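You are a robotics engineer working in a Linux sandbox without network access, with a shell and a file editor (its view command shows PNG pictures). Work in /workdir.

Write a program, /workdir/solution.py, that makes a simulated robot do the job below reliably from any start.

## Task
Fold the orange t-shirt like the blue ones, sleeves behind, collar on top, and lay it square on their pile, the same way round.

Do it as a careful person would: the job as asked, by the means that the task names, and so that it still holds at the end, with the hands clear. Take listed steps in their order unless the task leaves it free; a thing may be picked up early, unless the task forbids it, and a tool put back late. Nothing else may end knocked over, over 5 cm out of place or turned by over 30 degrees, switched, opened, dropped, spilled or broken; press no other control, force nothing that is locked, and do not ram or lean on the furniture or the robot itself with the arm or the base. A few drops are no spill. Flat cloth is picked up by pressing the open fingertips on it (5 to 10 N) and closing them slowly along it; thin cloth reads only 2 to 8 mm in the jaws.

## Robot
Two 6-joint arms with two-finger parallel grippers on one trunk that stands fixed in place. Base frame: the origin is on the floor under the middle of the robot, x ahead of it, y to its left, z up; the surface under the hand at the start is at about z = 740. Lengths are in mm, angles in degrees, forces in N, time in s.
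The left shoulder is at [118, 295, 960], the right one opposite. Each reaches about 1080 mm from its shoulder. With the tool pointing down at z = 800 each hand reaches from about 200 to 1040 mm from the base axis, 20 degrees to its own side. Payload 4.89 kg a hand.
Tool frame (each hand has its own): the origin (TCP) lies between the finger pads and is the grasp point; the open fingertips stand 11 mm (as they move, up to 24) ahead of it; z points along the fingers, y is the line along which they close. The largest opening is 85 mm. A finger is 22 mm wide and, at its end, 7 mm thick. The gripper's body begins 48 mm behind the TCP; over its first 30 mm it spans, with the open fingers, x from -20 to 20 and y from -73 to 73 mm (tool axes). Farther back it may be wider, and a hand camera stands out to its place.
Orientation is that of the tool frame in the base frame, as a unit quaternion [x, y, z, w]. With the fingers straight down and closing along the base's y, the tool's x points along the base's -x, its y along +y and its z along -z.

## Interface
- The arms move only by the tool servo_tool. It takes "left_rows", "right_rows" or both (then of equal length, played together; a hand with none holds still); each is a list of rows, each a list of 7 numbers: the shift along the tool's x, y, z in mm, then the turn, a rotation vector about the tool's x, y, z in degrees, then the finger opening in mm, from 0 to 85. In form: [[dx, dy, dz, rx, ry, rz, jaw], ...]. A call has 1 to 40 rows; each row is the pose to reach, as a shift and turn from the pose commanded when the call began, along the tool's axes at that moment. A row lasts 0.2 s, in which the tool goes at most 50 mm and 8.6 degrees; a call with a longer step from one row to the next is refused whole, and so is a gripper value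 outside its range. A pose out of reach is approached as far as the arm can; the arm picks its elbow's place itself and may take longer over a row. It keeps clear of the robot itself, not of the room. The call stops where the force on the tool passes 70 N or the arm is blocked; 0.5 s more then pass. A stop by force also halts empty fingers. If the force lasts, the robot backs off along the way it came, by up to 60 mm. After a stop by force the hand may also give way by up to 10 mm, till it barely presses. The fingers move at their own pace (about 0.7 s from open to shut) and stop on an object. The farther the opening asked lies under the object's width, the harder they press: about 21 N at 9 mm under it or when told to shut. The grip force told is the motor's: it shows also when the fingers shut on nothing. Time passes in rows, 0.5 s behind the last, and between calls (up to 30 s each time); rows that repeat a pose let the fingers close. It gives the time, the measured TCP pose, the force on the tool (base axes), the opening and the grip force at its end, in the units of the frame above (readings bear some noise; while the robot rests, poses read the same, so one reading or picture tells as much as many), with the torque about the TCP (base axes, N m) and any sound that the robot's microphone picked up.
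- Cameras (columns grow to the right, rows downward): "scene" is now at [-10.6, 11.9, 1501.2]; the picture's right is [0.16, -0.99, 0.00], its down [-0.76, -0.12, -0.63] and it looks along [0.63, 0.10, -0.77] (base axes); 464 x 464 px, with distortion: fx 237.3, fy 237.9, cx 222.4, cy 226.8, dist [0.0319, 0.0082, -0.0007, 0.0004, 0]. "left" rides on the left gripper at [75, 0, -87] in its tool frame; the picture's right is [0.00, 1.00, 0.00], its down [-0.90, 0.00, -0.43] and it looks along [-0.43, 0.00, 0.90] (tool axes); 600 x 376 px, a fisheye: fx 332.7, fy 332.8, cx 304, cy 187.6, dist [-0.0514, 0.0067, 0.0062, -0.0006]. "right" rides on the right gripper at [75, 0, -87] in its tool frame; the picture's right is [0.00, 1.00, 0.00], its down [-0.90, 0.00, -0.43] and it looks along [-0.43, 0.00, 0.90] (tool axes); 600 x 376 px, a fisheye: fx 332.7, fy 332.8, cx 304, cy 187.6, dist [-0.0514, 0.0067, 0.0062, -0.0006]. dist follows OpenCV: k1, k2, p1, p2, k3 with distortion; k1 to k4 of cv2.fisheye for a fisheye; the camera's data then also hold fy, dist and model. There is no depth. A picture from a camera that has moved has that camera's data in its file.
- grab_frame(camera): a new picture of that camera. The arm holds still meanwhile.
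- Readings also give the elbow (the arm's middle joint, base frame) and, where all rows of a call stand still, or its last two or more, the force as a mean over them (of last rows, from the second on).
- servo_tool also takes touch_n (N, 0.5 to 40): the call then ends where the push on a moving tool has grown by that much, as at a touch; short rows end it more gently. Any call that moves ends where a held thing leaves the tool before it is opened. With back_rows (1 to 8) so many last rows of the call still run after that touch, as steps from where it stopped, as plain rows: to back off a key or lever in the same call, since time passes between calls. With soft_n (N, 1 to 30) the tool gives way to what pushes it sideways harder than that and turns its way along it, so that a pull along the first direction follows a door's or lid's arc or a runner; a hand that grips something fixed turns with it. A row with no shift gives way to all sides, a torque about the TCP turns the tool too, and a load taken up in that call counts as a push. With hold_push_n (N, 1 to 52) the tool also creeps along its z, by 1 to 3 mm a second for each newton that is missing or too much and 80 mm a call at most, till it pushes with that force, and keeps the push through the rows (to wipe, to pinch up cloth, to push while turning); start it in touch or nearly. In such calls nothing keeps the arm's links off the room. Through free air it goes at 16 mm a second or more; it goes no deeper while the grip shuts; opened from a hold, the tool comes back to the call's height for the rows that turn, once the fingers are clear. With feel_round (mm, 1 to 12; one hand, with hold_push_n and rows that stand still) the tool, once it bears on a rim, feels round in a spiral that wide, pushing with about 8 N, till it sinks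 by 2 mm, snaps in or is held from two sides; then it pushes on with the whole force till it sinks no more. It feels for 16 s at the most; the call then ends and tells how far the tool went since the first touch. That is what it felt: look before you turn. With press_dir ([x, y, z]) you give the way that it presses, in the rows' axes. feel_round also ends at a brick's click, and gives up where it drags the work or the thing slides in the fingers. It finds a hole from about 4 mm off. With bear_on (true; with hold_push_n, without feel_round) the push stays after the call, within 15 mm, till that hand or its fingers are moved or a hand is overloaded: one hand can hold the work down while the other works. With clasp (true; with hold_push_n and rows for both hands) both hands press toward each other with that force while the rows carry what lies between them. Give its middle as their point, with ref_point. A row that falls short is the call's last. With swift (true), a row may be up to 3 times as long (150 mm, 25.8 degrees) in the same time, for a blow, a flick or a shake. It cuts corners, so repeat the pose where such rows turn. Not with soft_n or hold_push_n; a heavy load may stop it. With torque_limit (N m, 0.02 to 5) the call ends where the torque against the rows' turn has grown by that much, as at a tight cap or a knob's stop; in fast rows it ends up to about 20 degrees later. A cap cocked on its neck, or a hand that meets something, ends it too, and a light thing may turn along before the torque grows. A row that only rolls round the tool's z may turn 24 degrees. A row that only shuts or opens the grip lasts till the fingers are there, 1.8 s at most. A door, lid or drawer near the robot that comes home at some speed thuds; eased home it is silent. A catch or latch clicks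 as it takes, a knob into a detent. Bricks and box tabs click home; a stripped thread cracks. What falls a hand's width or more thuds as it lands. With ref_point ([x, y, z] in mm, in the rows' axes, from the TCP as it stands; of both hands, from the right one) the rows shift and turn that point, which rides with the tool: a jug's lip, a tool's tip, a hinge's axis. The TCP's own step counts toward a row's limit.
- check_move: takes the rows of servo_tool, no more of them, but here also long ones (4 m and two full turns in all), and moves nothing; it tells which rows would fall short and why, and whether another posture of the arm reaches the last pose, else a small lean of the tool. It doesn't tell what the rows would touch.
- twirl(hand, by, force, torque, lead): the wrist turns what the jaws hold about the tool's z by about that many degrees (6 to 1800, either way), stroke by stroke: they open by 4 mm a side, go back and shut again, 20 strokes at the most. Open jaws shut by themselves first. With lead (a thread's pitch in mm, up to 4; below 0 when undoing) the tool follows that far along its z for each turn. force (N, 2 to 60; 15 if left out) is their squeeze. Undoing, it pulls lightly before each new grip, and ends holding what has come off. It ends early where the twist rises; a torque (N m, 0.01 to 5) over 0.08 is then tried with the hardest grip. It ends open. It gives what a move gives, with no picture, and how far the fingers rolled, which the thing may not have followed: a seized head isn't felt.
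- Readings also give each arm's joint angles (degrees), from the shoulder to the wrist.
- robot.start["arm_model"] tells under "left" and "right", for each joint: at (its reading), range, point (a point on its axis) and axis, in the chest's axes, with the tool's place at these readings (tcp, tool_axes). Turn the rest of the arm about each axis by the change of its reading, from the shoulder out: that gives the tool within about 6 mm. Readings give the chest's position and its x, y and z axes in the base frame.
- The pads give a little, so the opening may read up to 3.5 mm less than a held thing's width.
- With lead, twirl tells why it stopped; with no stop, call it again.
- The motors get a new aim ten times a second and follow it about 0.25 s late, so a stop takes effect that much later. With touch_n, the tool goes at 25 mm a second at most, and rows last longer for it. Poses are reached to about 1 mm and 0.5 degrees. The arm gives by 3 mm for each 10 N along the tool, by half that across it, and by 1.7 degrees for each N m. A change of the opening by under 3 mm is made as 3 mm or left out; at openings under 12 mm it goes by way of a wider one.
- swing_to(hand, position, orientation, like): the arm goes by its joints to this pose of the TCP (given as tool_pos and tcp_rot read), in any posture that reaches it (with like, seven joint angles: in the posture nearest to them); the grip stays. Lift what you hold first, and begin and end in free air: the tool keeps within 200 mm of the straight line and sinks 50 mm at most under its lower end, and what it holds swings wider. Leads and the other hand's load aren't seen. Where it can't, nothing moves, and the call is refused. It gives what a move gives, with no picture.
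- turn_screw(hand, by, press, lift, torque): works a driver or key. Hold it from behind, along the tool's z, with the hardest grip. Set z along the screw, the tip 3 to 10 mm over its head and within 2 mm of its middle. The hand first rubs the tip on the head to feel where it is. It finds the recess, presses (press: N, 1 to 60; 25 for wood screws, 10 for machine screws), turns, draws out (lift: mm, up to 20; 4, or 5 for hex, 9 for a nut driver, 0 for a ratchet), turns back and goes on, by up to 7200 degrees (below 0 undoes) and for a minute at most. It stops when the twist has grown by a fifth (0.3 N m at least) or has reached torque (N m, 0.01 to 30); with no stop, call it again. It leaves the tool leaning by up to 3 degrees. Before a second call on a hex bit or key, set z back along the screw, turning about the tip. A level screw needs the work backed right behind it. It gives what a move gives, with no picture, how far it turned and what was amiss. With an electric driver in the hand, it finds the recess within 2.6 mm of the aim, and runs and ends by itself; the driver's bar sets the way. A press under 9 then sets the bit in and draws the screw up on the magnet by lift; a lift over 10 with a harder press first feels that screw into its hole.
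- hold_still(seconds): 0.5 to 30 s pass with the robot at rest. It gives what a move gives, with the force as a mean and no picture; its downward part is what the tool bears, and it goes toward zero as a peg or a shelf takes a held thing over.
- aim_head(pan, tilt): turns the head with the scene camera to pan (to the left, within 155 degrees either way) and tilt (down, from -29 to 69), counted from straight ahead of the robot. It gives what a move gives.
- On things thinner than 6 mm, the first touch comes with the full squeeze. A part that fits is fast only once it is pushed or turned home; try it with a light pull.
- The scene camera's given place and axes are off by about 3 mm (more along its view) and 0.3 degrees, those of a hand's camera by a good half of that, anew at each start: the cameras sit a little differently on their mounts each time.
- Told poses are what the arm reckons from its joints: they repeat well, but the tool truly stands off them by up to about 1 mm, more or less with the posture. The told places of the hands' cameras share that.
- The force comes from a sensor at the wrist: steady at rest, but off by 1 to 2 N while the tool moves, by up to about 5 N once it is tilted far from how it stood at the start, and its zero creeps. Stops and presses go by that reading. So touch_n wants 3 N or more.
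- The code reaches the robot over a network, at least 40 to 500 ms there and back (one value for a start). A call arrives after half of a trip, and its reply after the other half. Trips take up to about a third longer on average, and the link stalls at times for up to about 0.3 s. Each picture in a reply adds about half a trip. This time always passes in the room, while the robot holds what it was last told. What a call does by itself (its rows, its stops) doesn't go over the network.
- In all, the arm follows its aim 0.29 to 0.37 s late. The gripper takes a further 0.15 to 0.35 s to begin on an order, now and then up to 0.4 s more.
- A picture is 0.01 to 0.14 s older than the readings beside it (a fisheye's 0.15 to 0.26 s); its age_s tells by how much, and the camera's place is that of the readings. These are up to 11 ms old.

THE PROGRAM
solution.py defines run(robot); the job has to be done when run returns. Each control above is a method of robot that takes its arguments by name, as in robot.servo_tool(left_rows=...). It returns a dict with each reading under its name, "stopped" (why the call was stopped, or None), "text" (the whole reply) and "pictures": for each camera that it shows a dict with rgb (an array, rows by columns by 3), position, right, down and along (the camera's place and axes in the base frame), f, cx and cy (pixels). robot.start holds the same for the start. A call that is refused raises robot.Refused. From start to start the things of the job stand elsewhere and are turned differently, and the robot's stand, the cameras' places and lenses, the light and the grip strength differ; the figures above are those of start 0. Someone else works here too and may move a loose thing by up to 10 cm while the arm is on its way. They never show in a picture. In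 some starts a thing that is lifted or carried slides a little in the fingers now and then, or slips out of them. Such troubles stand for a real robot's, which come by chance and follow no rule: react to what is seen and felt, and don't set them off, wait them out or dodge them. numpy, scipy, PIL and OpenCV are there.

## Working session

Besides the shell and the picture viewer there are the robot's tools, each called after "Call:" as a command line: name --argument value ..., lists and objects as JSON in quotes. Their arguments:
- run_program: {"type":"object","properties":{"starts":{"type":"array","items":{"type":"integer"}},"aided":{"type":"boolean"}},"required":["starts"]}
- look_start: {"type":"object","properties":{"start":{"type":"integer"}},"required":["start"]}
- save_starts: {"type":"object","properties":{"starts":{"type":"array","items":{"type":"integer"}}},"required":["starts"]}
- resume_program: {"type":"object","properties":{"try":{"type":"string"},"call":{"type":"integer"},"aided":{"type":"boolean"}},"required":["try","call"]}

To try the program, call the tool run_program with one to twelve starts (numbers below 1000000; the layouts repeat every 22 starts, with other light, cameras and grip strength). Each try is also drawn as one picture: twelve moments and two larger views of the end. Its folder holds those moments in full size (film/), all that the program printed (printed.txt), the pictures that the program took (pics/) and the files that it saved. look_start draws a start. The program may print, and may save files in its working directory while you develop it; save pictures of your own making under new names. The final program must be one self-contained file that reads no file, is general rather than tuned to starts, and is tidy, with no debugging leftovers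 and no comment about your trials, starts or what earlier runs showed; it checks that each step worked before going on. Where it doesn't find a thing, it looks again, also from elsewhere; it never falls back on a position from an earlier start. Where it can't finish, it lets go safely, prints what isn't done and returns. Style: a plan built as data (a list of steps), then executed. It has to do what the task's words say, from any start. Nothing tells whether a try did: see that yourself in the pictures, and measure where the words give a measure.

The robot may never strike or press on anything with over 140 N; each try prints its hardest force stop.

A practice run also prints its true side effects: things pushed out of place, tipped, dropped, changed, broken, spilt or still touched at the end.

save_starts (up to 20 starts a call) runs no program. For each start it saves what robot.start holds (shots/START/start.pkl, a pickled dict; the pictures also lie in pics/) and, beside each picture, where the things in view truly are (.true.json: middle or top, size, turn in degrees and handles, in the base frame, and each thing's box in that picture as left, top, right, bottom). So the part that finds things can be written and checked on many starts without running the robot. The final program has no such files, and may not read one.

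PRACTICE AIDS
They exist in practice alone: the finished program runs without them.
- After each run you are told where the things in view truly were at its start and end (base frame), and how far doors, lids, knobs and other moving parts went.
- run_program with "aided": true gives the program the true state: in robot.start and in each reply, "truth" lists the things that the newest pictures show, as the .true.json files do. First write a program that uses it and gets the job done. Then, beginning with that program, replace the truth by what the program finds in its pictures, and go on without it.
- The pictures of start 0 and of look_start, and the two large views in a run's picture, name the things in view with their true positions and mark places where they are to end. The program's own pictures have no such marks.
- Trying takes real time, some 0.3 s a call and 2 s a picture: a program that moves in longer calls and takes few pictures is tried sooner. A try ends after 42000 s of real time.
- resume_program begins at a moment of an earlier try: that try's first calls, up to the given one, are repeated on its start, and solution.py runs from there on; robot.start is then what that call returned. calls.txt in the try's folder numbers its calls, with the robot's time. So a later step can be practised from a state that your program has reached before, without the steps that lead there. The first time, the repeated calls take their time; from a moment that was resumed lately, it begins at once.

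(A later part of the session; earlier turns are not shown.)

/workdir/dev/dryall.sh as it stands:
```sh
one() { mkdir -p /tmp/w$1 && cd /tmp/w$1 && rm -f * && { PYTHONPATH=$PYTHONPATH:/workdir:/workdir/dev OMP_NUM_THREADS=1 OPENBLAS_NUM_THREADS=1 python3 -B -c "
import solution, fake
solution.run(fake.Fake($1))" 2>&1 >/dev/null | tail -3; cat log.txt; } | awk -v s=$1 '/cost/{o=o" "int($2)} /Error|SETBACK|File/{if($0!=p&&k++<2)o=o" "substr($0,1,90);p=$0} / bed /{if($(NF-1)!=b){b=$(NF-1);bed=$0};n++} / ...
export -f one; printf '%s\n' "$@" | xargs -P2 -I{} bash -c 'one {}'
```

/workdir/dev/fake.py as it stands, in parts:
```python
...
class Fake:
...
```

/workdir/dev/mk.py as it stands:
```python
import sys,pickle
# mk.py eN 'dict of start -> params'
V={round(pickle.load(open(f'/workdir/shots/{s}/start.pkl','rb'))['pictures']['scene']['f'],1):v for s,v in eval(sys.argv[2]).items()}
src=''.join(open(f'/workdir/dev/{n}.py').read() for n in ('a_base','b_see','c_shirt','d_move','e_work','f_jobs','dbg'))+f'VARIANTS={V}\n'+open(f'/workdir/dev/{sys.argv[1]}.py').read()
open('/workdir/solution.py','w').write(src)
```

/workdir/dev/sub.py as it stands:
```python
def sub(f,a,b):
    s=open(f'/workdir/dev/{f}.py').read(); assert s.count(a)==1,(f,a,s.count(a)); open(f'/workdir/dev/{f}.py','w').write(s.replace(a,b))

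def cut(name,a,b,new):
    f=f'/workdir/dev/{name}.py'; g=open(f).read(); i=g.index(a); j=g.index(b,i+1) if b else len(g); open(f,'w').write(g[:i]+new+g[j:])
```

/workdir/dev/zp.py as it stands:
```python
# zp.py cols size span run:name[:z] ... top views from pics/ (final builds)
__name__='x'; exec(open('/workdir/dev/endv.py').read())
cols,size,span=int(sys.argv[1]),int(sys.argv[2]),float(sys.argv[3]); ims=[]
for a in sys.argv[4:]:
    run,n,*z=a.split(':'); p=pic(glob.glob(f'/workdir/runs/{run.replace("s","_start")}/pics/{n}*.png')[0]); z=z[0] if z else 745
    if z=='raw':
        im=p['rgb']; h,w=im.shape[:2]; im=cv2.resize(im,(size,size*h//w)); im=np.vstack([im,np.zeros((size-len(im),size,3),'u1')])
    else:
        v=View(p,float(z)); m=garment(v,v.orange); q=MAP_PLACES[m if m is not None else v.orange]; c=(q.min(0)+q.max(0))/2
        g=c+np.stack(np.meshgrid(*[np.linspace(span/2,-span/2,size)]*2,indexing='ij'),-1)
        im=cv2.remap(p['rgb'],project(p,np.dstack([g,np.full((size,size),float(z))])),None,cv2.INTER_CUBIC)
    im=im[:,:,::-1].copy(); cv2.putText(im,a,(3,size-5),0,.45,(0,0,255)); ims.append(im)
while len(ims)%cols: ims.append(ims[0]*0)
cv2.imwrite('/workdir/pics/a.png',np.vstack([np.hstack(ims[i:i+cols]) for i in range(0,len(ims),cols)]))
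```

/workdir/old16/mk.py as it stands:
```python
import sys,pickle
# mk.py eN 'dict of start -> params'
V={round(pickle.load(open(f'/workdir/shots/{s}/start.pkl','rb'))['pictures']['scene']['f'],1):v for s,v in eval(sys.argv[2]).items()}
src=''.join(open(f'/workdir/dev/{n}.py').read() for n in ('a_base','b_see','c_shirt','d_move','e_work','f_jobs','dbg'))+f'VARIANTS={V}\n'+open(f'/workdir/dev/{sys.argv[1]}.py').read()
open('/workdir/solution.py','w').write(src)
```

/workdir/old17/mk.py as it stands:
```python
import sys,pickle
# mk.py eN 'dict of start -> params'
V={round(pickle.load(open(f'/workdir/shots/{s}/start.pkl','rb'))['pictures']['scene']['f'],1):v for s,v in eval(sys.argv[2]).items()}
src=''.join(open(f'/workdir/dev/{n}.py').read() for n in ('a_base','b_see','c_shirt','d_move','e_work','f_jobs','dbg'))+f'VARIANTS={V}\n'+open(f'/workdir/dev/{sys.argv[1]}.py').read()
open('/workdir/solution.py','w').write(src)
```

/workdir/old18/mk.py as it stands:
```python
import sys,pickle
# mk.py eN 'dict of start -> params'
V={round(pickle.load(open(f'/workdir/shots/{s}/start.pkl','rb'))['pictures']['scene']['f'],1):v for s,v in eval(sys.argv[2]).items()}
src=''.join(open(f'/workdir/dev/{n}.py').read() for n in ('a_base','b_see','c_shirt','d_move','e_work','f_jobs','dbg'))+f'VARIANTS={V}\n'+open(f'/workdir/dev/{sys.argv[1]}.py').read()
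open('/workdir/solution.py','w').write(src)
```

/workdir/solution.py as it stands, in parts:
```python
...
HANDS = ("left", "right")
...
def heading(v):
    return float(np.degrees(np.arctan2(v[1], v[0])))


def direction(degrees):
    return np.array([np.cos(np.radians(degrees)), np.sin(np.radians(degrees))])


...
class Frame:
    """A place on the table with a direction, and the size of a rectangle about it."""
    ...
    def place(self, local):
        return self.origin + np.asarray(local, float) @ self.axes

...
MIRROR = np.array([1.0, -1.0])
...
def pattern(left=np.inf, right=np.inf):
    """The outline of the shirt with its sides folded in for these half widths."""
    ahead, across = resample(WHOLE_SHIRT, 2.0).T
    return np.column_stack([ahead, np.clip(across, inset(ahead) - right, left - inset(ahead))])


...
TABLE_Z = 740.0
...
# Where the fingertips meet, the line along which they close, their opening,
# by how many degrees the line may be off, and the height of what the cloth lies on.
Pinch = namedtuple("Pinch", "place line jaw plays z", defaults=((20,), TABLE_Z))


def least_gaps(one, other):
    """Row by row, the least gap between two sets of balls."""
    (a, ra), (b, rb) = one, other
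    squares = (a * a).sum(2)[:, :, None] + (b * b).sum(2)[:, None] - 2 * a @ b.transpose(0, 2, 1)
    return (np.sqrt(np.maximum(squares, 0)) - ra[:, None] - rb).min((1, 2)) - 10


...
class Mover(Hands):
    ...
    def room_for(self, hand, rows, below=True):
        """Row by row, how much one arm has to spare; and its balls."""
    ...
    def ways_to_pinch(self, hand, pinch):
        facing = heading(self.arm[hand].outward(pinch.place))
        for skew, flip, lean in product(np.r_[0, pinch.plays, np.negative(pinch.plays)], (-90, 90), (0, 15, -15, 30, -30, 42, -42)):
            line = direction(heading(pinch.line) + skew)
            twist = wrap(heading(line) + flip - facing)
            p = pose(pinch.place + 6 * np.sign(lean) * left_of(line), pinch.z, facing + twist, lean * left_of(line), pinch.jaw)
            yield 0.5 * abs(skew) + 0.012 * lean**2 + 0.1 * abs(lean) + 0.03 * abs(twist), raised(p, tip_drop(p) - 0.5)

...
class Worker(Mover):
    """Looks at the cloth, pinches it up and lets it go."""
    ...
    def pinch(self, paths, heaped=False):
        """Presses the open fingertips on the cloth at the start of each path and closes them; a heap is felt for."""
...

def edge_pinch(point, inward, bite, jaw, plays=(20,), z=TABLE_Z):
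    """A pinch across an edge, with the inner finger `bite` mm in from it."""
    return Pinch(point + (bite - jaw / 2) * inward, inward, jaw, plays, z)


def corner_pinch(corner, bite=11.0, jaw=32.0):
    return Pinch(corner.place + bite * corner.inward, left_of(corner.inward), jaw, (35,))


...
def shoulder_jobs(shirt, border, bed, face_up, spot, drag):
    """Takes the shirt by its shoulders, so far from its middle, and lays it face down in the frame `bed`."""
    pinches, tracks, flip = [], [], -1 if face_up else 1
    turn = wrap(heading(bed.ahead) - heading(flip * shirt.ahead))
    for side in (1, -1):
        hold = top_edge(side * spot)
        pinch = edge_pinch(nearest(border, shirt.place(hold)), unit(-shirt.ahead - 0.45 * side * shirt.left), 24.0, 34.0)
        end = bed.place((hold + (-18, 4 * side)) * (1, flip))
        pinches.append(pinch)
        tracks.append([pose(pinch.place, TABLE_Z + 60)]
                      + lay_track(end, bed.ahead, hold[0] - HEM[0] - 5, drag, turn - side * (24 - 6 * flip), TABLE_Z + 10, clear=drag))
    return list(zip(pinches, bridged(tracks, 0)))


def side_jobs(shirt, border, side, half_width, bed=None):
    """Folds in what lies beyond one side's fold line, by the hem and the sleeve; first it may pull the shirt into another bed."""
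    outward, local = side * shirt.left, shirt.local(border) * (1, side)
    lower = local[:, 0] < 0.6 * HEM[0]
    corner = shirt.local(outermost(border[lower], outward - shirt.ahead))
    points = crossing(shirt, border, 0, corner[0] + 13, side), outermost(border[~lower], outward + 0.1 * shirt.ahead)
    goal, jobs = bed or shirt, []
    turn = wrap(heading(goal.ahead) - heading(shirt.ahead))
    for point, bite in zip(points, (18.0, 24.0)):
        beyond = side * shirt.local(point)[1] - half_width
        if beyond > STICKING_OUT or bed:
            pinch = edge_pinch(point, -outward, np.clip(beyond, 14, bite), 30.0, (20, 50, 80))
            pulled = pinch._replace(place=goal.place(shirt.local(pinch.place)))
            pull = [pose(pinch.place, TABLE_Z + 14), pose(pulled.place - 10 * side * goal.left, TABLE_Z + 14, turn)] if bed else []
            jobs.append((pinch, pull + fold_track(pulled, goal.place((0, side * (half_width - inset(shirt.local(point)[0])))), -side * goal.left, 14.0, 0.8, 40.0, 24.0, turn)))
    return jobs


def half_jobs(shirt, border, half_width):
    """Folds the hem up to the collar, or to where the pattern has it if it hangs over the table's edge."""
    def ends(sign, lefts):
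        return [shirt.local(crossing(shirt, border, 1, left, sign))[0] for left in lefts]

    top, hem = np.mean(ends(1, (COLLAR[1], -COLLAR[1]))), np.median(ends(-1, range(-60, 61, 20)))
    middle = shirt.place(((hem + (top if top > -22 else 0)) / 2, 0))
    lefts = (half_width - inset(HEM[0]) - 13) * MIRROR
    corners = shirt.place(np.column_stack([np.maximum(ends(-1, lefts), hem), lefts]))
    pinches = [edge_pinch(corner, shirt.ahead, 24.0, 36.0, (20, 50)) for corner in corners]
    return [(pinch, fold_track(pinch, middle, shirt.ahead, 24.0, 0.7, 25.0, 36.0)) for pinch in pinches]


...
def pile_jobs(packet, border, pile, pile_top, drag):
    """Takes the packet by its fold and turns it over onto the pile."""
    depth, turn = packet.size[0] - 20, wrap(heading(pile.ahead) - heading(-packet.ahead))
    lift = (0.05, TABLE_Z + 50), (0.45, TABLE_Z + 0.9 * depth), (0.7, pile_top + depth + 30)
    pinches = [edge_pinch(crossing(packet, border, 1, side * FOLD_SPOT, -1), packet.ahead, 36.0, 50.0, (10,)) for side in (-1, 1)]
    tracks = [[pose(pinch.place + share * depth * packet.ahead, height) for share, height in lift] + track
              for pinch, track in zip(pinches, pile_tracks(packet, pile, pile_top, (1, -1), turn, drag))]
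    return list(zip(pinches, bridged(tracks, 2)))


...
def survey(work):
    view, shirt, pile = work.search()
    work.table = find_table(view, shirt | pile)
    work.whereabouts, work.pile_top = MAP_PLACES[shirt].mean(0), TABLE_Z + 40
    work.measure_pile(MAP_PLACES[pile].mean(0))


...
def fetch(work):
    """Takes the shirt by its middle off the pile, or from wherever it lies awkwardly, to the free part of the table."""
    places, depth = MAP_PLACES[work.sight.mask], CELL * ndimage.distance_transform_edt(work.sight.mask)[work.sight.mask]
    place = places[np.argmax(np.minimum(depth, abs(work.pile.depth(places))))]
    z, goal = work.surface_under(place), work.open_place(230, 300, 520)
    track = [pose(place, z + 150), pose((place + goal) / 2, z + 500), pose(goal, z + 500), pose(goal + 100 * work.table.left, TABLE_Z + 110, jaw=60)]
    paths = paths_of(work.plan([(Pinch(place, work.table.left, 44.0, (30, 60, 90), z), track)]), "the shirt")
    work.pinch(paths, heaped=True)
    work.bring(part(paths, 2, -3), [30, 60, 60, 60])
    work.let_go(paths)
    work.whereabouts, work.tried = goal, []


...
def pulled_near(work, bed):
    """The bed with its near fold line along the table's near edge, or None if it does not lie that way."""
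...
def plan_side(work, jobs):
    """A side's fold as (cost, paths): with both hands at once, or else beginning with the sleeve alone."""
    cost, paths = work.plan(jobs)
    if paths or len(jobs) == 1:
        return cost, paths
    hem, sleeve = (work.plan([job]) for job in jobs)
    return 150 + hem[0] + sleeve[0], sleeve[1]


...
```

View /workdir/pics/a.png

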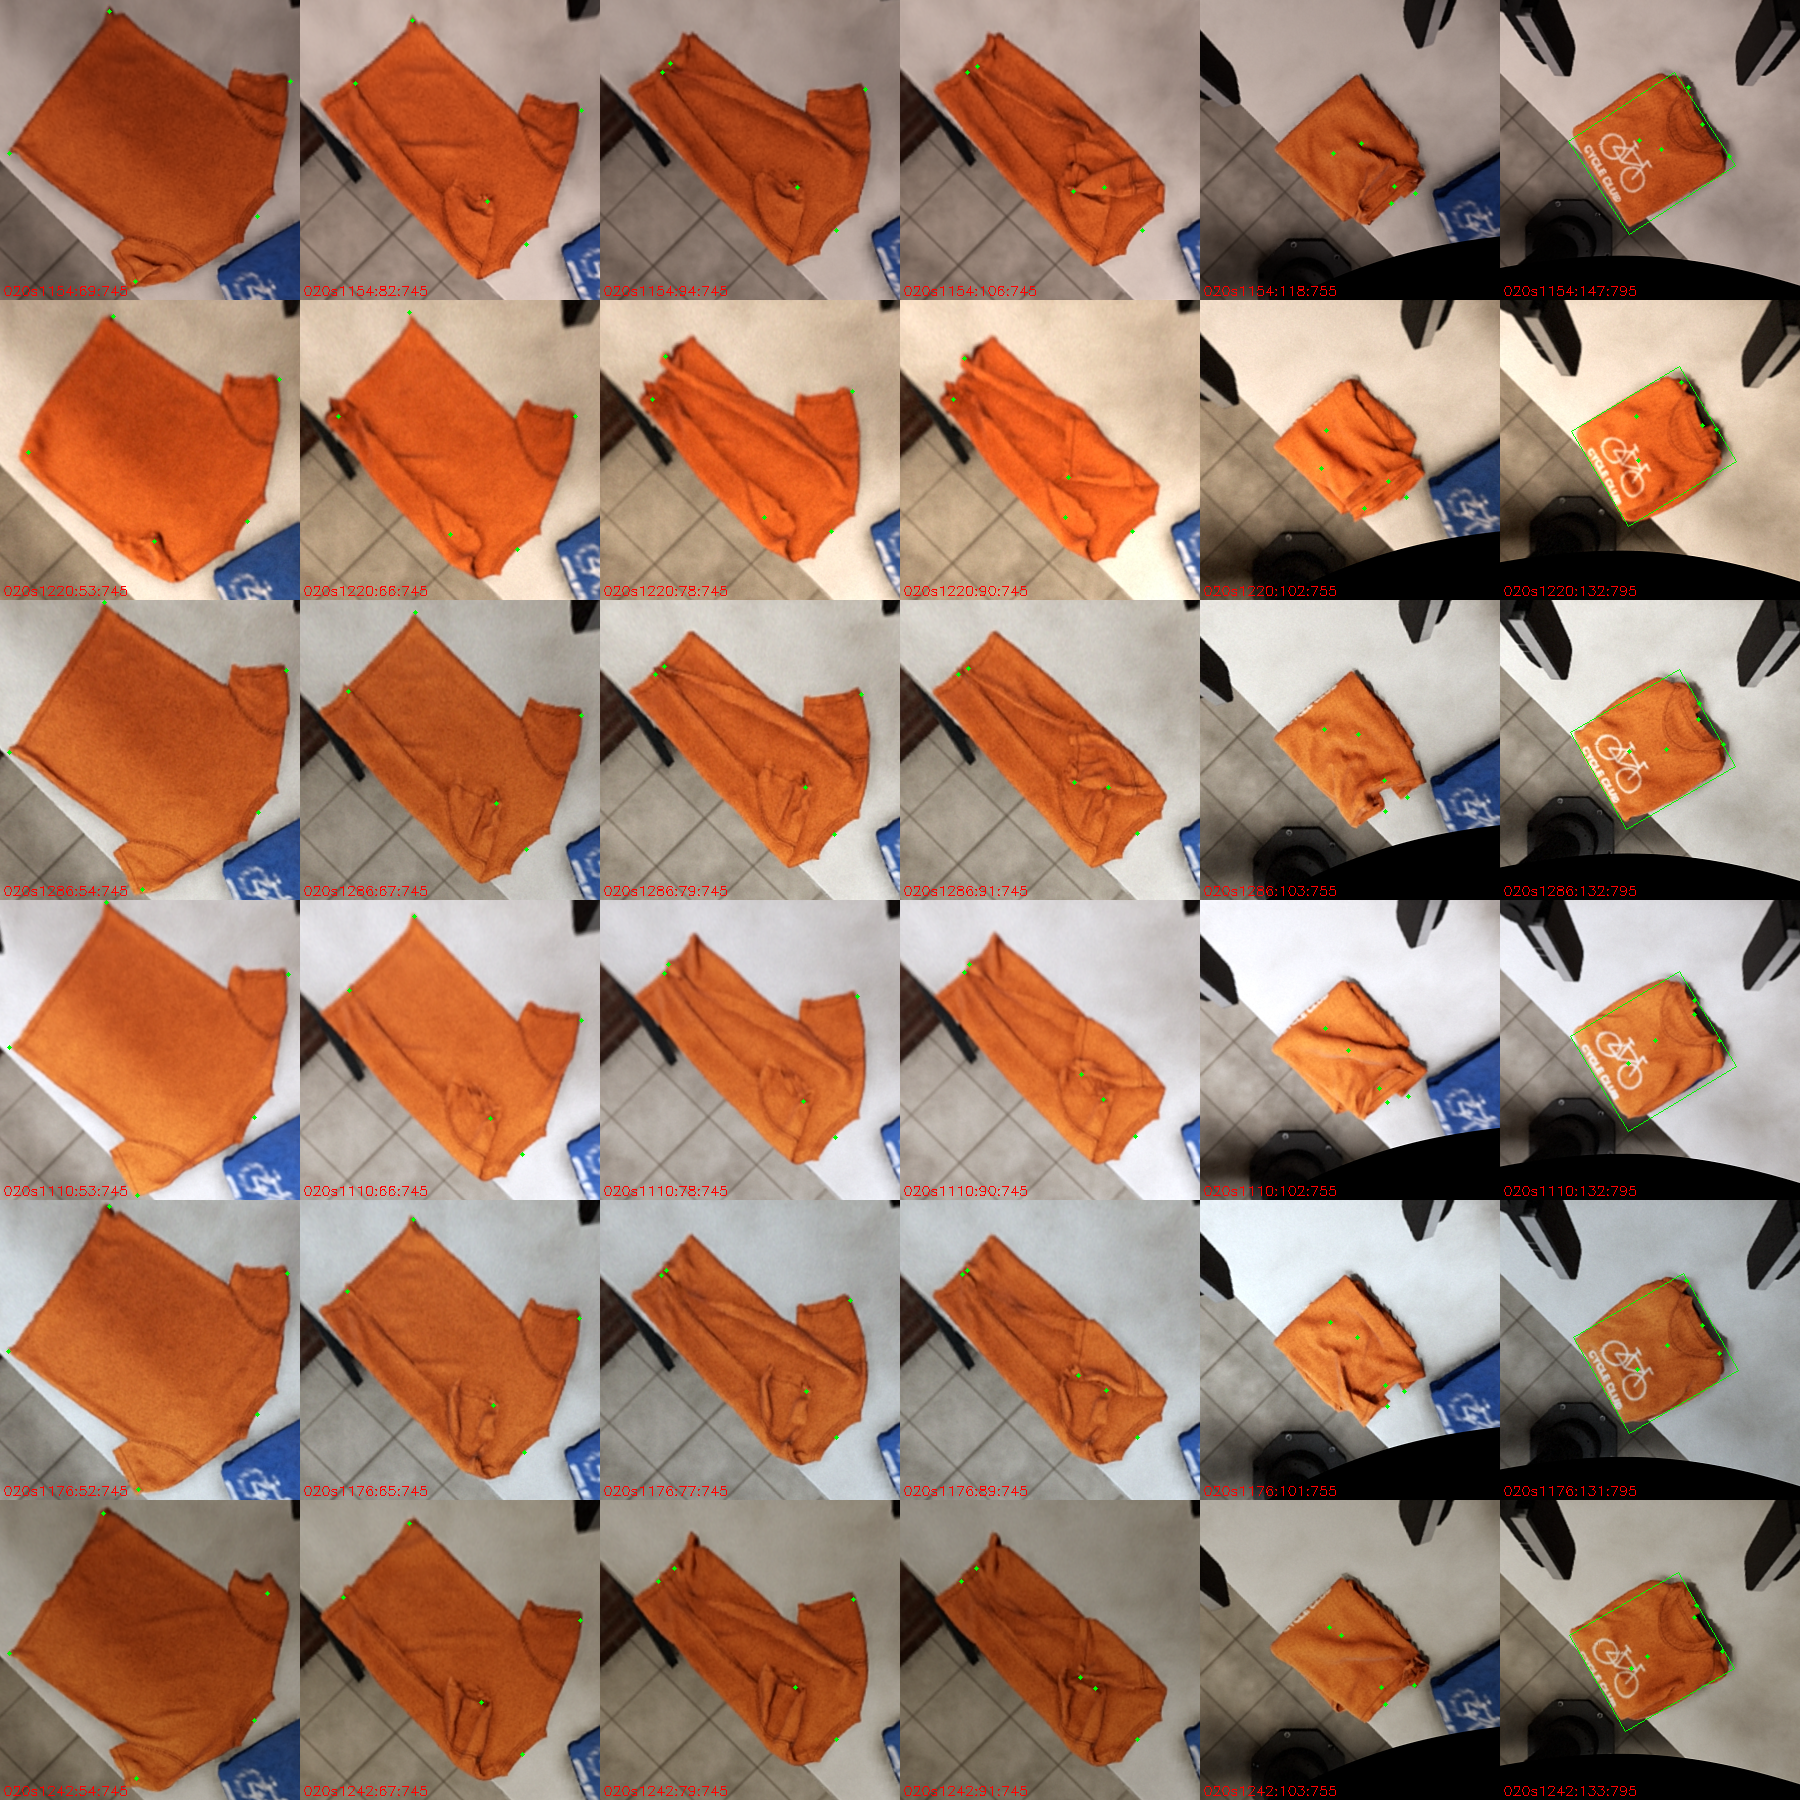

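```bash
cd /workdir; for s in 1286 1154; do awk '/^   side/{k++} k>=3{print} /packet/{if(k>=3)exit}' runs/020_start$s/log.txt | cut -c1-200 | grep -v " pic "; echo; done; ls runs/017_start1012/pics | grep png | tail -14 | tr '\n' ' '
```

```text
   side [[102, 106, 101, 99, 97, 91, 85], [-105, -104, -99, -102, -96, -91, -86]]
   cost 49.2 [('l', [-46.0, 11.0, -11.0], [-46.0, 29.0, 1.0]), ('r', [4.0, 30.0, 2.0], [4.0, 18.0, 18.0])]
#92 2219s t=223.0 n=6 l[850,61,876] F[0.1,0.2,0.7] w36.0 r[940,-36,876] F[0.0,0.0,-0.3] w36.4 
     truth [[880, 32, 760], [891, 12, 754], [671, -192, 760], [661, -259, 753]] [572.0, -314.0, 742.0] 0.52 777.0
   unmoved 0 0
     truth [[880, 32, 760], [891, 12, 754], [671, -192, 760], [661, -259, 753]] [572.0, -314.0, 742.0] 0.52 777.0
   unmoved 0 0
#96 2240s t=227.2 n=4 l[851,61,768] F[-0.6,-0.3,4.6] w36.4 r[942,-38,767] F[-0.6,-0.1,2.6] w36.4 
#97 2325s t=230.0 n=2 l[851,61,769] F[0.1,-1.1,9.0] w2.8 r[942,-37,768] F[-0.2,-0.3,6.5] w3.6 
#98 2508s t=235.7 n=20 l[520,-251,785] F[-0.1,-0.4,2.3] w2.8 r[620,-358,784] F[-1.1,0.4,0.6] w3.6 
#99 2575s t=237.4 n=1 l[519,-251,784] F[-0.8,-0.3,1.4] w36.0 r[622,-358,784] F[-0.3,-1.0,0.3] w36.4 
#100 2632s t=239.3 n=5 l[497,-253,904] F[-0.4,-0.9,0.9] w36.0 r[608,-371,906] F[-0.1,-0.1,-0.1] w36.4 
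#101 2649s t=241.8 n=7 l[360,340,1163] F[0.7,0.4,-0.1] w84.8 r[692,-219,1133] F[-0.9,0.4,0.2] w85.3 
     truth [[513, -304, 742], [540, -347, 742], [670, -186, 757], [661, -252, 752]] [572.0, -303.0, 742.0] 0.28 779.0
   packet [253. 207.] -3.7

   side [[105, 110, 110, 106, 104, 95, 86], [-108, -104, -103, -103, -98, -93, -85]]
   cost 49.2 [('l', [-45.0, 11.0, -11.0], [-45.0, 29.0, 1.0]), ('r', [5.0, 30.0, 3.0], [5.0, 18.0, 18.0])]
#107 2453s t=235.3 n=6 l[853,58,876] F[0.8,-0.4,-0.1] w35.9 r[945,-40,875] F[-2.1,0.1,-0.8] w35.5 
     truth [[890, 12, 754], [902, -7, 760], [661, -192, 764], [668, -252, 751]] [585.0, -325.0, 742.0] 0.53 772.0
   unmoved 0 0
     truth [[890, 12, 754], [902, -7, 760], [661, -192, 764], [668, -252, 751]] [585.0, -325.0, 742.0] 0.53 772.0
   unmoved 0 0
#111 2474s t=238.3 n=4 l[854,58,768] F[0.7,-1.2,3.8] w36.5 r[946,-41,769] F[-1.4,0.3,5.8] w35.9 
#112 2526s t=240.1 n=2 l[854,57,769] F[-1.0,-1.8,7.6] w3.6 r[946,-41,770] F[-1.7,-1.3,6.6] w3.2 
#113 2718s t=245.5 n=19 l[531,-253,784] F[1.2,-0.8,-0.6] w3.6 r[633,-358,786] F[-0.5,1.1,0.1] w3.2 
#114 2767s t=247.0 n=1 l[532,-254,784] F[1.1,-0.5,-1.1] w36.5 r[634,-358,786] F[-0.6,0.5,-0.2] w35.9 
#115 2801s t=248.8 n=5 l[509,-255,904] F[1.4,-0.5,-2.1] w36.5 r[620,-372,907] F[-0.4,0.5,-0.5] w35.9 
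#116 2803s t=251.1 n=7 l[361,341,1164] F[0.2,-0.8,-0.1] w85.1 r[700,-225,1132] F[1.1,-0.6,0.5] w85.1 
     truth [[555, -310, 743], [574, -355, 742], [653, -198, 755], [671, -252, 751]] [588.0, -316.0, 742.0] 0.28 782.0
   packet [243. 218.] -3.6

080_right.png 084_left.png 085_right.png 094_left.png 095_right.png 099_left.png 100_right.png 109_left.png 113_right.png 116_left.png 117_right.png 123_left.png 124_right.png 131_right.png 
```

```bash
cd /workdir && cat dev/brute.py && sed -n 1,40p dev/fake.py && sed -n '/^class Arm/,/^class Hands/p' dev/a_base.py && python3 dev/zp.py 4 300 500 017s1012:095 017s1012:109:755 017s1012:131:795
```

```text
import sys,os; os.makedirs('/tmp/b'+sys.argv[1],exist_ok=True); os.chdir('/tmp/b'+sys.argv[1]); sys.path[:0]=['/workdir','/workdir/dev']
import solution as S, fake; from solution import *
S.V=dict(DEFAULT); open('log.txt','w')
work=Worker(fake.Fake(int(sys.argv[1]))); survey(work); work.look(); open_out(work); shirt=free_shoulders(work); w=work.pile.size[1]/2
T=work.table; tl=lambda p:(T.local(p)+(T.size[0]/2,-T.local(work.pile.origin)[1])).round()
def lay_only(bed,spot=172):
    jobs=shoulder_jobs(shirt,work.sight.border,bed,False,spot,15); out=[]
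    for order in (HANDS,HANDS[::-1]):
        out.append([int(work.room_for(h,work.leaning(h,np.array([changed(p,yaw=heading(work.arm[h].outward(p))) for p in t[3:]])))[0].min()) for h,(_,t) in zip(order,jobs)])
    return out
"""Kinematic stand-in for the robot with a scripted flat cloth: catches crashes and infeasible plans before a real try."""
import pickle, json, numpy as np, cv2
from scipy.spatial.transform import Rotation as R
import solution as S
def rays(p):
    h, w = p['rgb'].shape[:2]; g = np.stack(np.meshgrid(np.arange(w), np.arange(h)), -1).astype('f8').reshape(-1, 1, 2)
    K = np.array([[p['f'], 0, p['cx']], [0, p['fy'], p['cy']], [0, 0, 1.]])
    u = cv2.fisheye.undistortPoints(g, K, np.array(p['dist'])) if p.get('model') == 'fisheye' else cv2.undistortPoints(g, K, np.array(p['dist']))
    return np.dstack([u.reshape(h, w, 2), np.ones((h, w))])
def fill(polys):
    m = np.zeros(S.MAP_SHAPE, 'u1')
    for p in polys: cv2.fillPoly(m, [S.to_cell(p).round().astype('i4')], 1)
    return m > 0
def rigid(a, b, pts, flip=False):
    a, b, z = (np.array(x) @ [1, 1j] for x in (a, b, pts))
    if flip: a, z = a.conj(), z.conj()
    t = (b[1] - b[0]) / (a[1] - a[0]); z = (z - a.mean()) * t / abs(t) + b.mean(); return np.c_[z.real, z.imag]
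def fold(mask, on, d):
    P = S.MAP_PLACES; s = (P - on) @ d
    return (mask | (S.value_at(mask, P - 2 * s[..., None] * d) > .5)) & (s > 0)
class Fake:
    class Refused(Exception): pass
    def __init__(s, n):
        s.start = pickle.load(open(f'/workdir/shots/{n}/start.pkl', 'rb'))
        tr = s.start['truth'] = json.load(open(f'/workdir/shots/{n}/pics/000_scene.true.json'))['things']
        s.r = dict(s.start); s.rays = {k: rays(p) for k, p in s.start['pictures'].items()}; s.pan = 0
        s.table = S.Frame(*pickle.load(open('/workdir/dev/tables.pkl', 'rb'))[n % 22], (750, 1450))
        s.pile = S.Frame(tr[1]['centre'][:2], S.direction(tr[1]['yaw'] + 90), (232, 206))
        c = np.array(tr[0]['centre'][:2]); k = np.array(tr[0]['own_corners'][3][:2]); a = S.heading(k - c)
        s.mask = fill([[c + 130 * S.direction(a)] + [c + 95 * S.direction(a + t) for t in range(20, 341, 20)]])
        s.held = {}; s.stage = 0; s.way = {}; s.poly = None; s.z = 744
    def tip(s, h): return (s.r[h + '_tool_pos'] + R.from_quat(s.r[h + '_tcp_rot']).apply([0, 0, 24]))[:2]
    def released(s):
        a, b = [s.held[h] for h in s.held], [s.tip(h) for h in s.held]; way = s.way[next(iter(s.held))]
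        if len(a) == 1:
            if s.z > 780: s.mask = fill([S.outline(s.mask) + b[0] - a[0]])
            elif s.stage > 1: s.mask = fold(s.mask, (a[0] + b[0]) / 2, S.unit(b[0] - a[0]))
            return
        s.stage += 1
        if s.stage == 1:
class Arm:
    """The geometry of one arm, for planning."""

    def __init__(self, start, hand):
        self.side = 1.0 if hand == "left" else -1.0
        self.base = np.array(start["arm_model"][hand]["point"][0]) + start["chest position"]

    def solve(self, poses):
        """Spare reach (mm; under 0 is out of reach) and balls that cover the links, the fingertips last."""
        poses = np.atleast_2d(poses)
        axes = turn_of(poses).as_matrix()
        tx, ty, tz = axes[:, :, 0], axes[:, :, 1], axes[:, :, 2]
        tcp = poses[:, :3] - TIP * tz
        wrist = tcp - HAND_LENGTH * tz
        d = wrist - self.base
        radius = np.maximum(np.hypot(d[:, 0], d[:, 1]), WRIST_SIDE + 1)
        pan = np.arctan2(d[:, 1], d[:, 0]) + self.side * np.arcsin(WRIST_SIDE / radius)
        out = np.stack([np.cos(pan), np.sin(pan), 0 * pan], -1)
        across = np.stack([-np.sin(pan), np.cos(pan), 0 * pan], -1)
        link = np.cross(tz, across)
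        bend = np.linalg.norm(link, axis=1)
        link /= bend[:, None] + 1e-9
        knuckle = wrist - WRIST_LINK * link
        u, v = ((knuckle - self.base) * out).sum(1), knuckle[:, 2] - self.base[2]
        span = np.hypot(u, v)
        roll = np.degrees(np.arctan2((np.cross(link, tx) * tz).sum(1), -(link * tx).sum(1)))
        rough = poses[:, 3] - np.degrees(pan)
        roll = rough + wrap(roll - rough)
        spare = np.min([UPPER_ARM + FOREARM - 8 - span, span - 150, u - 60, (168 - abs(roll)) * 5, (bend - 0.4) * 500], 0)
        rise = np.arctan2(v, u) + np.arccos(np.clip((span**2 + UPPER_ARM**2 - FOREARM**2) / (2 * span * UPPER_ARM), -1, 1))
        elbow = self.base + UPPER_ARM * (out * np.cos(rise)[:, None] + np.outer(np.sin(rise), [0, 0, 1]))
        inward, spread = -self.side * across, poses[:, 6:] / 2 + 4
        chains = [(self.base + 138 * inward, elbow + 138 * inward, 6, 66),
                  (elbow, knuckle - 127 * inward, 8, 52),
                  (knuckle - 140 * inward, knuckle, 4, 48),
                  (knuckle - 20 * link, wrist, 4, 48),
                  (wrist - 20 * tz, tcp - 105 * tz, 5, 45),
                  (tcp - 87 * tz + 40 * tx, tcp - 87 * tz + 68 * tx, 2, 26),
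                  (tcp - 62 * tz - 46 * ty, tcp - 62 * tz + 46 * ty, 4, 24),
                  (tcp - 28 * tz - ty * (spread + 12), tcp - 28 * tz + ty * (spread + 12), 2, 21),
                  (tcp - ty * spread, tcp + ty * spread, 2, 18)]
        centres = np.stack([a + (b - a) * s for a, b, n, _ in chains for s in np.linspace(0, 1, n)], 1)
        radii = np.array([r for _, _, n, r in chains for _ in range(n)], float)
        hand = centres[:, -15:]
        off_arm = np.linalg.norm(hand[:, :, None] - centres[:, None, :4], axis=3).min(2) - radii[0] - 18
        off_deck = np.hypot(np.maximum(hand[..., 0] - DECK_FRONT, 0), np.maximum(hand[..., 2] - DECK_Z, 0))
        return np.minimum(spare, 2 * (np.minimum(off_arm, off_deck) - radii[-15:]).min(1)), centres, radii

    def outward(self, poses):
        return unit(np.asarray(poses)[..., :2] - self.base[:2])

    def facing(self, poses):
        """About the heading of the arm at these poses."""
        x, y = (poses[:, :2] - self.base[:2]).T
        return np.degrees(np.arctan2(y, x) + self.side * np.arcsin(WRIST_SIDE / np.maximum(np.hypot(x, y), 200)))


class Hands:
```

View /workdir/pics/a.png

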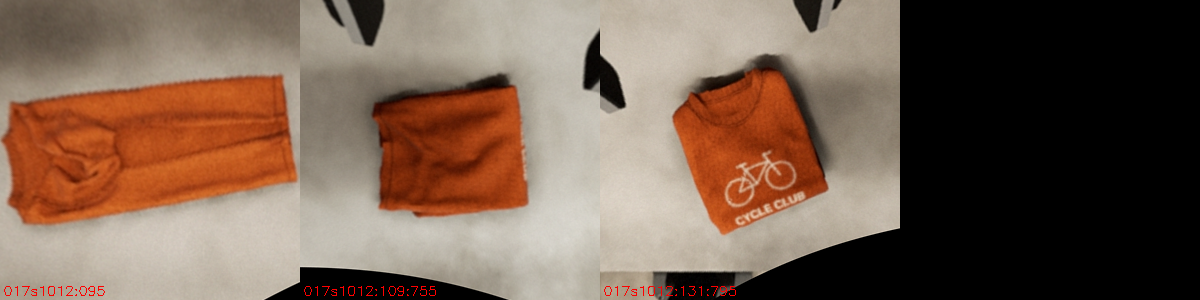

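```bash
cd /workdir && python3 dev/mk.py g_plan "{}" && cat > /tmp/h1.py <<'E'
import sys,os; os.makedirs('/tmp/b10',exist_ok=True); os.chdir('/tmp/b10'); sys.path[:0]=['/workdir','/workdir/dev']
import solution as S, fake; from solution import *
S.V=dict(DEFAULT); open('log.txt','w')
work=Worker(fake.Fake(10)); survey(work); w=work.pile.size[1]/2
bed=pulled_near(work,Frame((667,-483),direction(-125))); print(bed.origin,heading(bed.ahead))
for shift in (0,20):
  b=Frame(bed.origin+shift*bed.ahead,bed.ahead)
  jobs=half_jobs(b,b.place(pattern(w,w)),w)
  for order in (HANDS,HANDS[::-1]):
    O={}
    for h,(p,t) in zip(order,jobs):
        p=p._replace(plays=(20,35,50,70,90))
        keys=list(product(np.r_[0,p.plays,np.negative(p.plays)],(-90,90),(0,15,-15,30,-30,42,-42)))
        P=np.array([q for _,q in work.ways_to_pinch(h,p)]); r,c,rad=work.room_for(h,P); ok=np.nonzero(r>=15)[0]
        O[h]=([keys[i] for i in ok],P[ok],c[ok],rad)
    res={}
    for i,j in product(range(len(O['left'][0])),range(len(O['right'][0]))):
        g=least_gaps((O['left'][2][i:i+1],O['left'][3]),(O['right'][2][j:j+1],O['right'][3]))[0]
        if g>4:
            kl,kr=O['left'][0][i],O['right'][0][j]
            if abs(kl[0])<=20: res.setdefault((int(kr[0]),kr[2],tuple(O['right'][1][j][3:6].round().astype(int).tolist())),[]).append((int(kl[0]),kl[2],int(O['left'][1][i][3]),int(g)))
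    print(shift,order)
    for k,v in res.items(): print('  R',k,'L',sorted(v,key=lambda x:abs(x[0])+abs(x[1]))[:4])
E
python3 -B /tmp/h1.py; cp old18/solution_final.py solution.py
```

```text
[ 564.82167899 -332.34434141] -135.0
0 ('left', 'right')
0 ('right', 'left')
  R (90, 42, (-135, 30, 30)) L [(0, 0, 135, 8), (0, 0, -45, 34), (0, 15, 135, 29), (0, 15, -45, 46)]
  R (90, 42, (45, 30, 30)) L [(0, 0, 135, 8), (0, 0, -45, 34), (0, 15, 135, 29), (0, 15, -45, 46)]
  R (-50, -42, (85, 4, 42)) L [(0, 0, 135, 42), (0, 0, -45, 77), (0, 15, 135, 67), (0, 15, -45, 80)]
  R (-50, -42, (-95, 4, 42)) L [(0, 0, 135, 22), (0, 0, -45, 67), (0, 15, 135, 44), (0, 15, -45, 80)]
  R (-70, -30, (65, 13, 27)) L [(0, 0, 135, 10), (0, 0, -45, 48), (0, 15, 135, 33), (0, 15, -45, 62)]
  R (-70, -42, (65, 18, 38)) L [(0, 0, 135, 26), (0, 0, -45, 55), (0, 15, 135, 49), (0, 15, -45, 68)]
  R (-70, -30, (-115, 13, 27)) L [(0, 0, 135, 8), (0, 0, -45, 48), (0, 15, 135, 29), (0, 15, -45, 62)]
  R (-70, -42, (-115, 18, 38)) L [(0, 0, 135, 18), (0, 0, -45, 55), (0, 15, 135, 39), (0, 15, -45, 68)]
  R (-90, -42, (45, 30, 30)) L [(0, 0, 135, 8), (0, 0, -45, 34), (0, 15, 135, 29), (0, 15, -45, 46)]
  R (-90, -42, (-135, 30, 30)) L [(0, 0, 135, 8), (0, 0, -45, 34), (0, 15, 135, 29), (0, 15, -45, 46)]
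  R (70, 42, (25, 38, 18)) L [(0, 0, -45, 20), (0, 15, 135, 12), (0, 15, -45, 30), (20, 0, -24, 4)]
  R (90, 30, (-135, 21, 21)) L [(0, 0, -45, 30), (0, 15, 135, 16), (0, 15, -45, 46), (20, 0, -24, 17)]
  R (90, 30, (45, 21, 21)) L [(0, 0, -45, 30), (0, 15, 135, 16), (0, 15, -45, 46), (20, 0, -24, 17)]
  R (-90, -30, (45, 21, 21)) L [(0, 0, -45, 30), (0, 15, 135, 16), (0, 15, -45, 46), (20, 0, -24, 17)]
  R (-90, -30, (-135, 21, 21)) L [(0, 0, -45, 30), (0, 15, 135, 16), (0, 15, -45, 46), (20, 0, -24, 17)]
  R (50, 30, (5, 30, 3)) L [(0, 0, -45, 6), (0, 15, -45, 30), (20, 0, -24, 6), (-20, 0, -65, 6)]
  R (50, 42, (5, 42, 4)) L [(0, 0, -45, 6), (0, 15, -45, 23), (-20, 0, -65, 6), (0, 30, 135, 19)]
  R (70, 15, (25, 14, 6)) L [(0, 0, -45, 18), (0, 15, -45, 43), (20, 0, -24, 18), (-20, 0, -65, 18)]
  R (70, 30, (25, 27, 13)) L [(0, 0, -45, 17), (0, 15, -45, 38), (20, 0, -24, 11), (-20, 0, -65, 17)]
  R (20, 30, (155, 27, -13)) L [(0, 30, -45, 27), (0, 42, 135, 5), (0, 42, -45, 53), (20, 30, -24, 6)]
  R (20, 30, (-25, 27, -13)) L [(0, 42, 135, 5), (0, 42, -45, 9), (-20, 30, -65, 11), (-20, 42, 115, 6)]
  R (35, 30, (170, 30, -5)) L [(0, 15, -45, 10), (0, 30, -45, 42), (-20, 15, -65, 14), (0, 42, 135, 21)]
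  R (35, 42, (170, 41, -7)) L [(0, 30, -45, 23), (0, 42, 135, 9), (0, 42, -45, 39), (20, 30, -24, 7)]
  R (35, 30, (-10, 30, -5)) L [(0, 15, -45, 6), (0, 30, -45, 18), (-20, 15, -65, 14), (0, 42, 135, 21)]
  R (35, 42, (-10, 41, -7)) L [(0, 30, -45, 11), (0, 42, 135, 9), (0, 42, -45, 16), (-20, 30, -65, 20)]
  R (20, 42, (155, 38, -18)) L [(0, 42, -45, 18), (-20, 42, -65, 27)]
20 ('left', 'right')
  R (70, 42, (25, 38, 18)) L [(-20, 30, 115, 11), (-20, 30, -65, 11)]
20 ('right', 'left')
  R (90, 42, (-135, 30, 30)) L [(0, 0, 135, 8), (0, 0, -45, 34), (0, 15, 135, 29), (0, 15, -45, 46)]
  R (90, 42, (45, 30, 30)) L [(0, 0, 135, 8), (0, 0, -45, 34), (0, 15, 135, 29), (0, 15, -45, 46)]
  R (-50, -30, (85, 3, 30)) L [(0, 0, 135, 27), (0, 0, -45, 67), (0, 15, 135, 51), (0, 15, -45, 78)]
  R (-50, -42, (85, 4, 42)) L [(0, 0, 135, 42), (0, 0, -45, 77), (0, 15, 135, 67), (0, 15, -45, 80)]
  R (-50, -30, (-95, 3, 30)) L [(0, 0, 135, 5), (0, 0, -45, 50), (0, 15, 135, 26), (0, 15, -45, 77)]
  R (-50, -42, (-95, 4, 42)) L [(0, 0, 135, 22), (0, 0, -45, 67), (0, 15, 135, 44), (0, 15, -45, 80)]
  R (-70, -30, (65, 13, 27)) L [(0, 0, 135, 10), (0, 0, -45, 48), (0, 15, 135, 33), (0, 15, -45, 62)]
  R (-70, -42, (65, 18, 38)) L [(0, 0, 135, 26), (0, 0, -45, 55), (0, 15, 135, 49), (0, 15, -45, 68)]
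  R (-70, -30, (-115, 13, 27)) L [(0, 0, 135, 8), (0, 0, -45, 48), (0, 15, 135, 29), (0, 15, -45, 62)]
  R (-70, -42, (-115, 18, 38)) L [(0, 0, 135, 18), (0, 0, -45, 55), (0, 15, 135, 39), (0, 15, -45, 68)]
  R (-90, -42, (45, 30, 30)) L [(0, 0, 135, 8), (0, 0, -45, 34), (0, 15, 135, 29), (0, 15, -45, 46)]
  R (-90, -42, (-135, 30, 30)) L [(0, 0, 135, 8), (0, 0, -45, 34), (0, 15, 135, 29), (0, 15, -45, 46)]
  R (70, 42, (25, 38, 18)) L [(0, 0, -45, 20), (0, 15, 135, 12), (0, 15, -45, 30), (20, 0, -25, 4)]
  R (90, 15, (-135, 11, 11)) L [(0, 0, -45, 22), (0, 15, 135, 5), (0, 15, -45, 47), (20, 0, -25, 21)]
  R (90, 30, (-135, 21, 21)) L [(0, 0, -45, 30), (0, 15, 135, 16), (0, 15, -45, 46), (20, 0, -25, 17)]
  R (90, 15, (45, 11, 11)) L [(0, 0, -45, 22), (0, 15, 135, 5), (0, 15, -45, 47), (20, 0, -25, 21)]
  R (90, 30, (45, 21, 21)) L [(0, 0, -45, 30), (0, 15, 135, 16), (0, 15, -45, 46), (20, 0, -25, 17)]
  R (-70, -15, (65, 6, 14)) L [(0, 0, -45, 33), (0, 15, 135, 16), (0, 15, -45, 56), (20, 0, -25, 26)]
  R (-70, -15, (-115, 6, 14)) L [(0, 0, -45, 33), (0, 15, 135, 16), (0, 15, -45, 56), (20, 0, -25, 26)]
  R (-90, -15, (45, 11, 11)) L [(0, 0, -45, 22), (0, 15, 135, 5), (0, 15, -45, 47), (20, 0, -25, 21)]
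  R (-90, -30, (45, 21, 21)) L [(0, 0, -45, 30), (0, 15, 135, 16), (0, 15, -45, 46), (20, 0, -25, 17)]
  R (-90, -15, (-135, 11, 11)) L [(0, 0, -45, 22), (0, 15, 135, 5), (0, 15, -45, 47), (20, 0, -25, 21)]
  R (-90, -30, (-135, 21, 21)) L [(0, 0, -45, 30), (0, 15, 135, 16), (0, 15, -45, 46), (20, 0, -25, 17)]
  R (35, 15, (170, 15, -3)) L [(0, 15, -45, 38), (0, 30, 135, 22), (0, 30, -45, 67), (20, 15, -25, 28)]
  R (35, 15, (-10, 15, -3)) L [(0, 15, -45, 21), (0, 30, 135, 22), (0, 30, -45, 38), (20, 15, -25, 4)]
  R (50, 15, (5, 15, 1)) L [(0, 15, -45, 38), (0, 30, 135, 30), (0, 30, -45, 56), (20, 15, -25, 21)]
  R (50, 30, (5, 30, 3)) L [(0, 0, -45, 6), (0, 15, -45, 30), (20, 0, -25, 6), (-20, 0, -65, 6)]
  R (50, 42, (5, 42, 4)) L [(0, 0, -45, 6), (0, 15, -45, 23), (-20, 0, -65, 6), (0, 30, 135, 19)]
  R (70, 15, (25, 14, 6)) L [(0, 0, -45, 18), (0, 15, -45, 43), (20, 0, -25, 18), (-20, 0, -65, 18)]
  R (70, 30, (25, 27, 13)) L [(0, 0, -45, 17), (0, 15, -45, 38), (20, 0, -25, 11), (-20, 0, -65, 17)]
  R (20, 30, (155, 27, -13)) L [(0, 30, -45, 27), (0, 42, 135, 5), (0, 42, -45, 53), (20, 30, -25, 5)]
  R (20, 30, (-25, 27, -13)) L [(0, 42, 135, 5), (0, 42, -45, 9), (-20, 30, -65, 11), (-20, 42, 115, 6)]
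  R (35, 30, (170, 30, -5)) L [(0, 15, -45, 10), (0, 30, -45, 42), (-20, 15, -65, 14), (0, 42, 135, 21)]
  R (35, 42, (170, 41, -7)) L [(0, 30, -45, 23), (0, 42, 135, 9), (0, 42, -45, 39), (20, 30, -25, 7)]
  R (35, 30, (-10, 30, -5)) L [(0, 15, -45, 6), (0, 30, -45, 18), (-20, 15, -65, 14), (0, 42, 135, 21)]
  R (35, 42, (-10, 41, -7)) L [(0, 30, -45, 11), (0, 42, 135, 9), (0, 42, -45, 16), (-20, 30, -65, 20)]
  R (20, 42, (155, 38, -18)) L [(0, 42, -45, 18), (-20, 42, -65, 27)]
```

```bash
cd /workdir && python3 - <<'E'
exec(open('/workdir/dev/sub.py').read())
sub('d_move','''# by how many degrees the line may be off, and the height of what the cloth lies on.
Pinch = namedtuple("Pinch", "place line jaw plays z", defaults=((20,), TABLE_Z))
''','''# the angles by which the line may be turned, and the height of what the cloth lies on.
Pinch = namedtuple("Pinch", "place line jaw skews z", defaults=(TABLE_Z,))


def either_way(*angles):
    return (0, *angles, *np.negative(angles))
''')
sub('d_move','product(np.r_[0, pinch.plays, np.negative(pinch.plays)], ','product(pinch.skews, ')
sub('f_jobs','def edge_pinch(point, inward, bite, jaw, plays=(20,), z=TABLE_Z):','def edge_pinch(point, inward, bite, jaw, skews):')
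sub('f_jobs','inward, jaw, plays, z)','inward, jaw, skews)')
sub('f_jobs','jaw, (35,))','jaw, either_way(35))')
sub('f_jobs','24.0, 34.0)','24.0, 34.0, either_way(20))')
sub('f_jobs','30.0, (20, 50, 80))','30.0, either_way(20, 50, 80))')
sub('f_jobs','50.0, (10,))','50.0, either_way(10))')
sub('f_jobs','24.0, 36.0, (20, 50)) for corner in corners]','24.0, 36.0, (*either_way(20), -50 * side)) for corner, side in zip(corners, MIRROR)]')
sub('g_plan','44.0, (30, 60, 90), z)','44.0, either_way(30, 60, 90), z)')
sub('g_plan','or else beginning with the sleeve alone','or else beginning with the hem alone')
sub('g_plan','sleeve[0], sleeve[1]','sleeve[0], hem[1]')
E
grep -n "plays" dev/[a-g]_*.py; python3 dev/mk.py g_plan "{}"; bash dev/dryall.sh 10 0; grep cost /tmp/w10/log.txt /tmp/w0/log.txt; cp old18/solution_final.py solution.py
```

```text
== 0:   bed [592. 441.] 100 8.4 73.5 False n=2 | 5 4 46 17 | #106 90s t=108.0
== 10:   bed [ 667. -483.] -125 73.9 359.8 False n=26 | 14 170 57 22 | #122 100s t=127.3
/tmp/w10/log.txt:   cost 14.8 [('l', [55.0, 0.0, 0.0], [45.0, 11.0, 8.0]), ('r', [55.0, 0.0, 0.0], [45.0, -28.0, 28.0])]
/tmp/w10/log.txt:   cost 170.0 [('r', [46.0, 21.0, 21.0], [46.0, 29.0, -28.0])]
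/tmp/w10/log.txt:   cost 57.8 [('l', [-43.0, 0.0, -0.0], [-43.0, 29.0, 2.0]), ('r', [87.0, 3.0, 42.0], [87.0, 17.0, 18.0])]
/tmp/w10/log.txt:   cost 22.6 [('l', [-44.0, 0.0, -0.0], [-151.0, 31.0, -54.0], [-151.0, 27.0, -48.0]), ('r', [136.0, -11.0, 10.0], [29.0, 5.0, -9.0], [29.0, 17.0, -31.0])]
/tmp/w0/log.txt:   cost 5.8 [('l', [-80.0, -0.0, 0.0], [-80.0, -39.0, -7.0]), ('r', [100.0, -0.0, 0.0], [100.0, -39.0, -7.0])]
/tmp/w0/log.txt:   cost 4.4 [('l', [-81.0, 0.0, -0.0], [-81.0, 40.0, 6.0]), ('r', [99.0, 0.0, -0.0], [99.0, 40.0, 6.0])]
/tmp/w0/log.txt:   cost 46.3 [('l', [9.0, -15.0, -2.0], [9.0, -11.0, -27.0]), ('r', [-41.0, 11.0, -10.0], [-41.0, 20.0, 3.0])]
/tmp/w0/log.txt:   cost 17.4 [('l', [9.0, -15.0, -2.0], [115.0, 15.0, -9.0], [113.0, 38.0, 1.0]), ('r', [9.0, 15.0, 2.0], [115.0, 3.0, 18.0], [115.0, 25.0, 28.0])]
```

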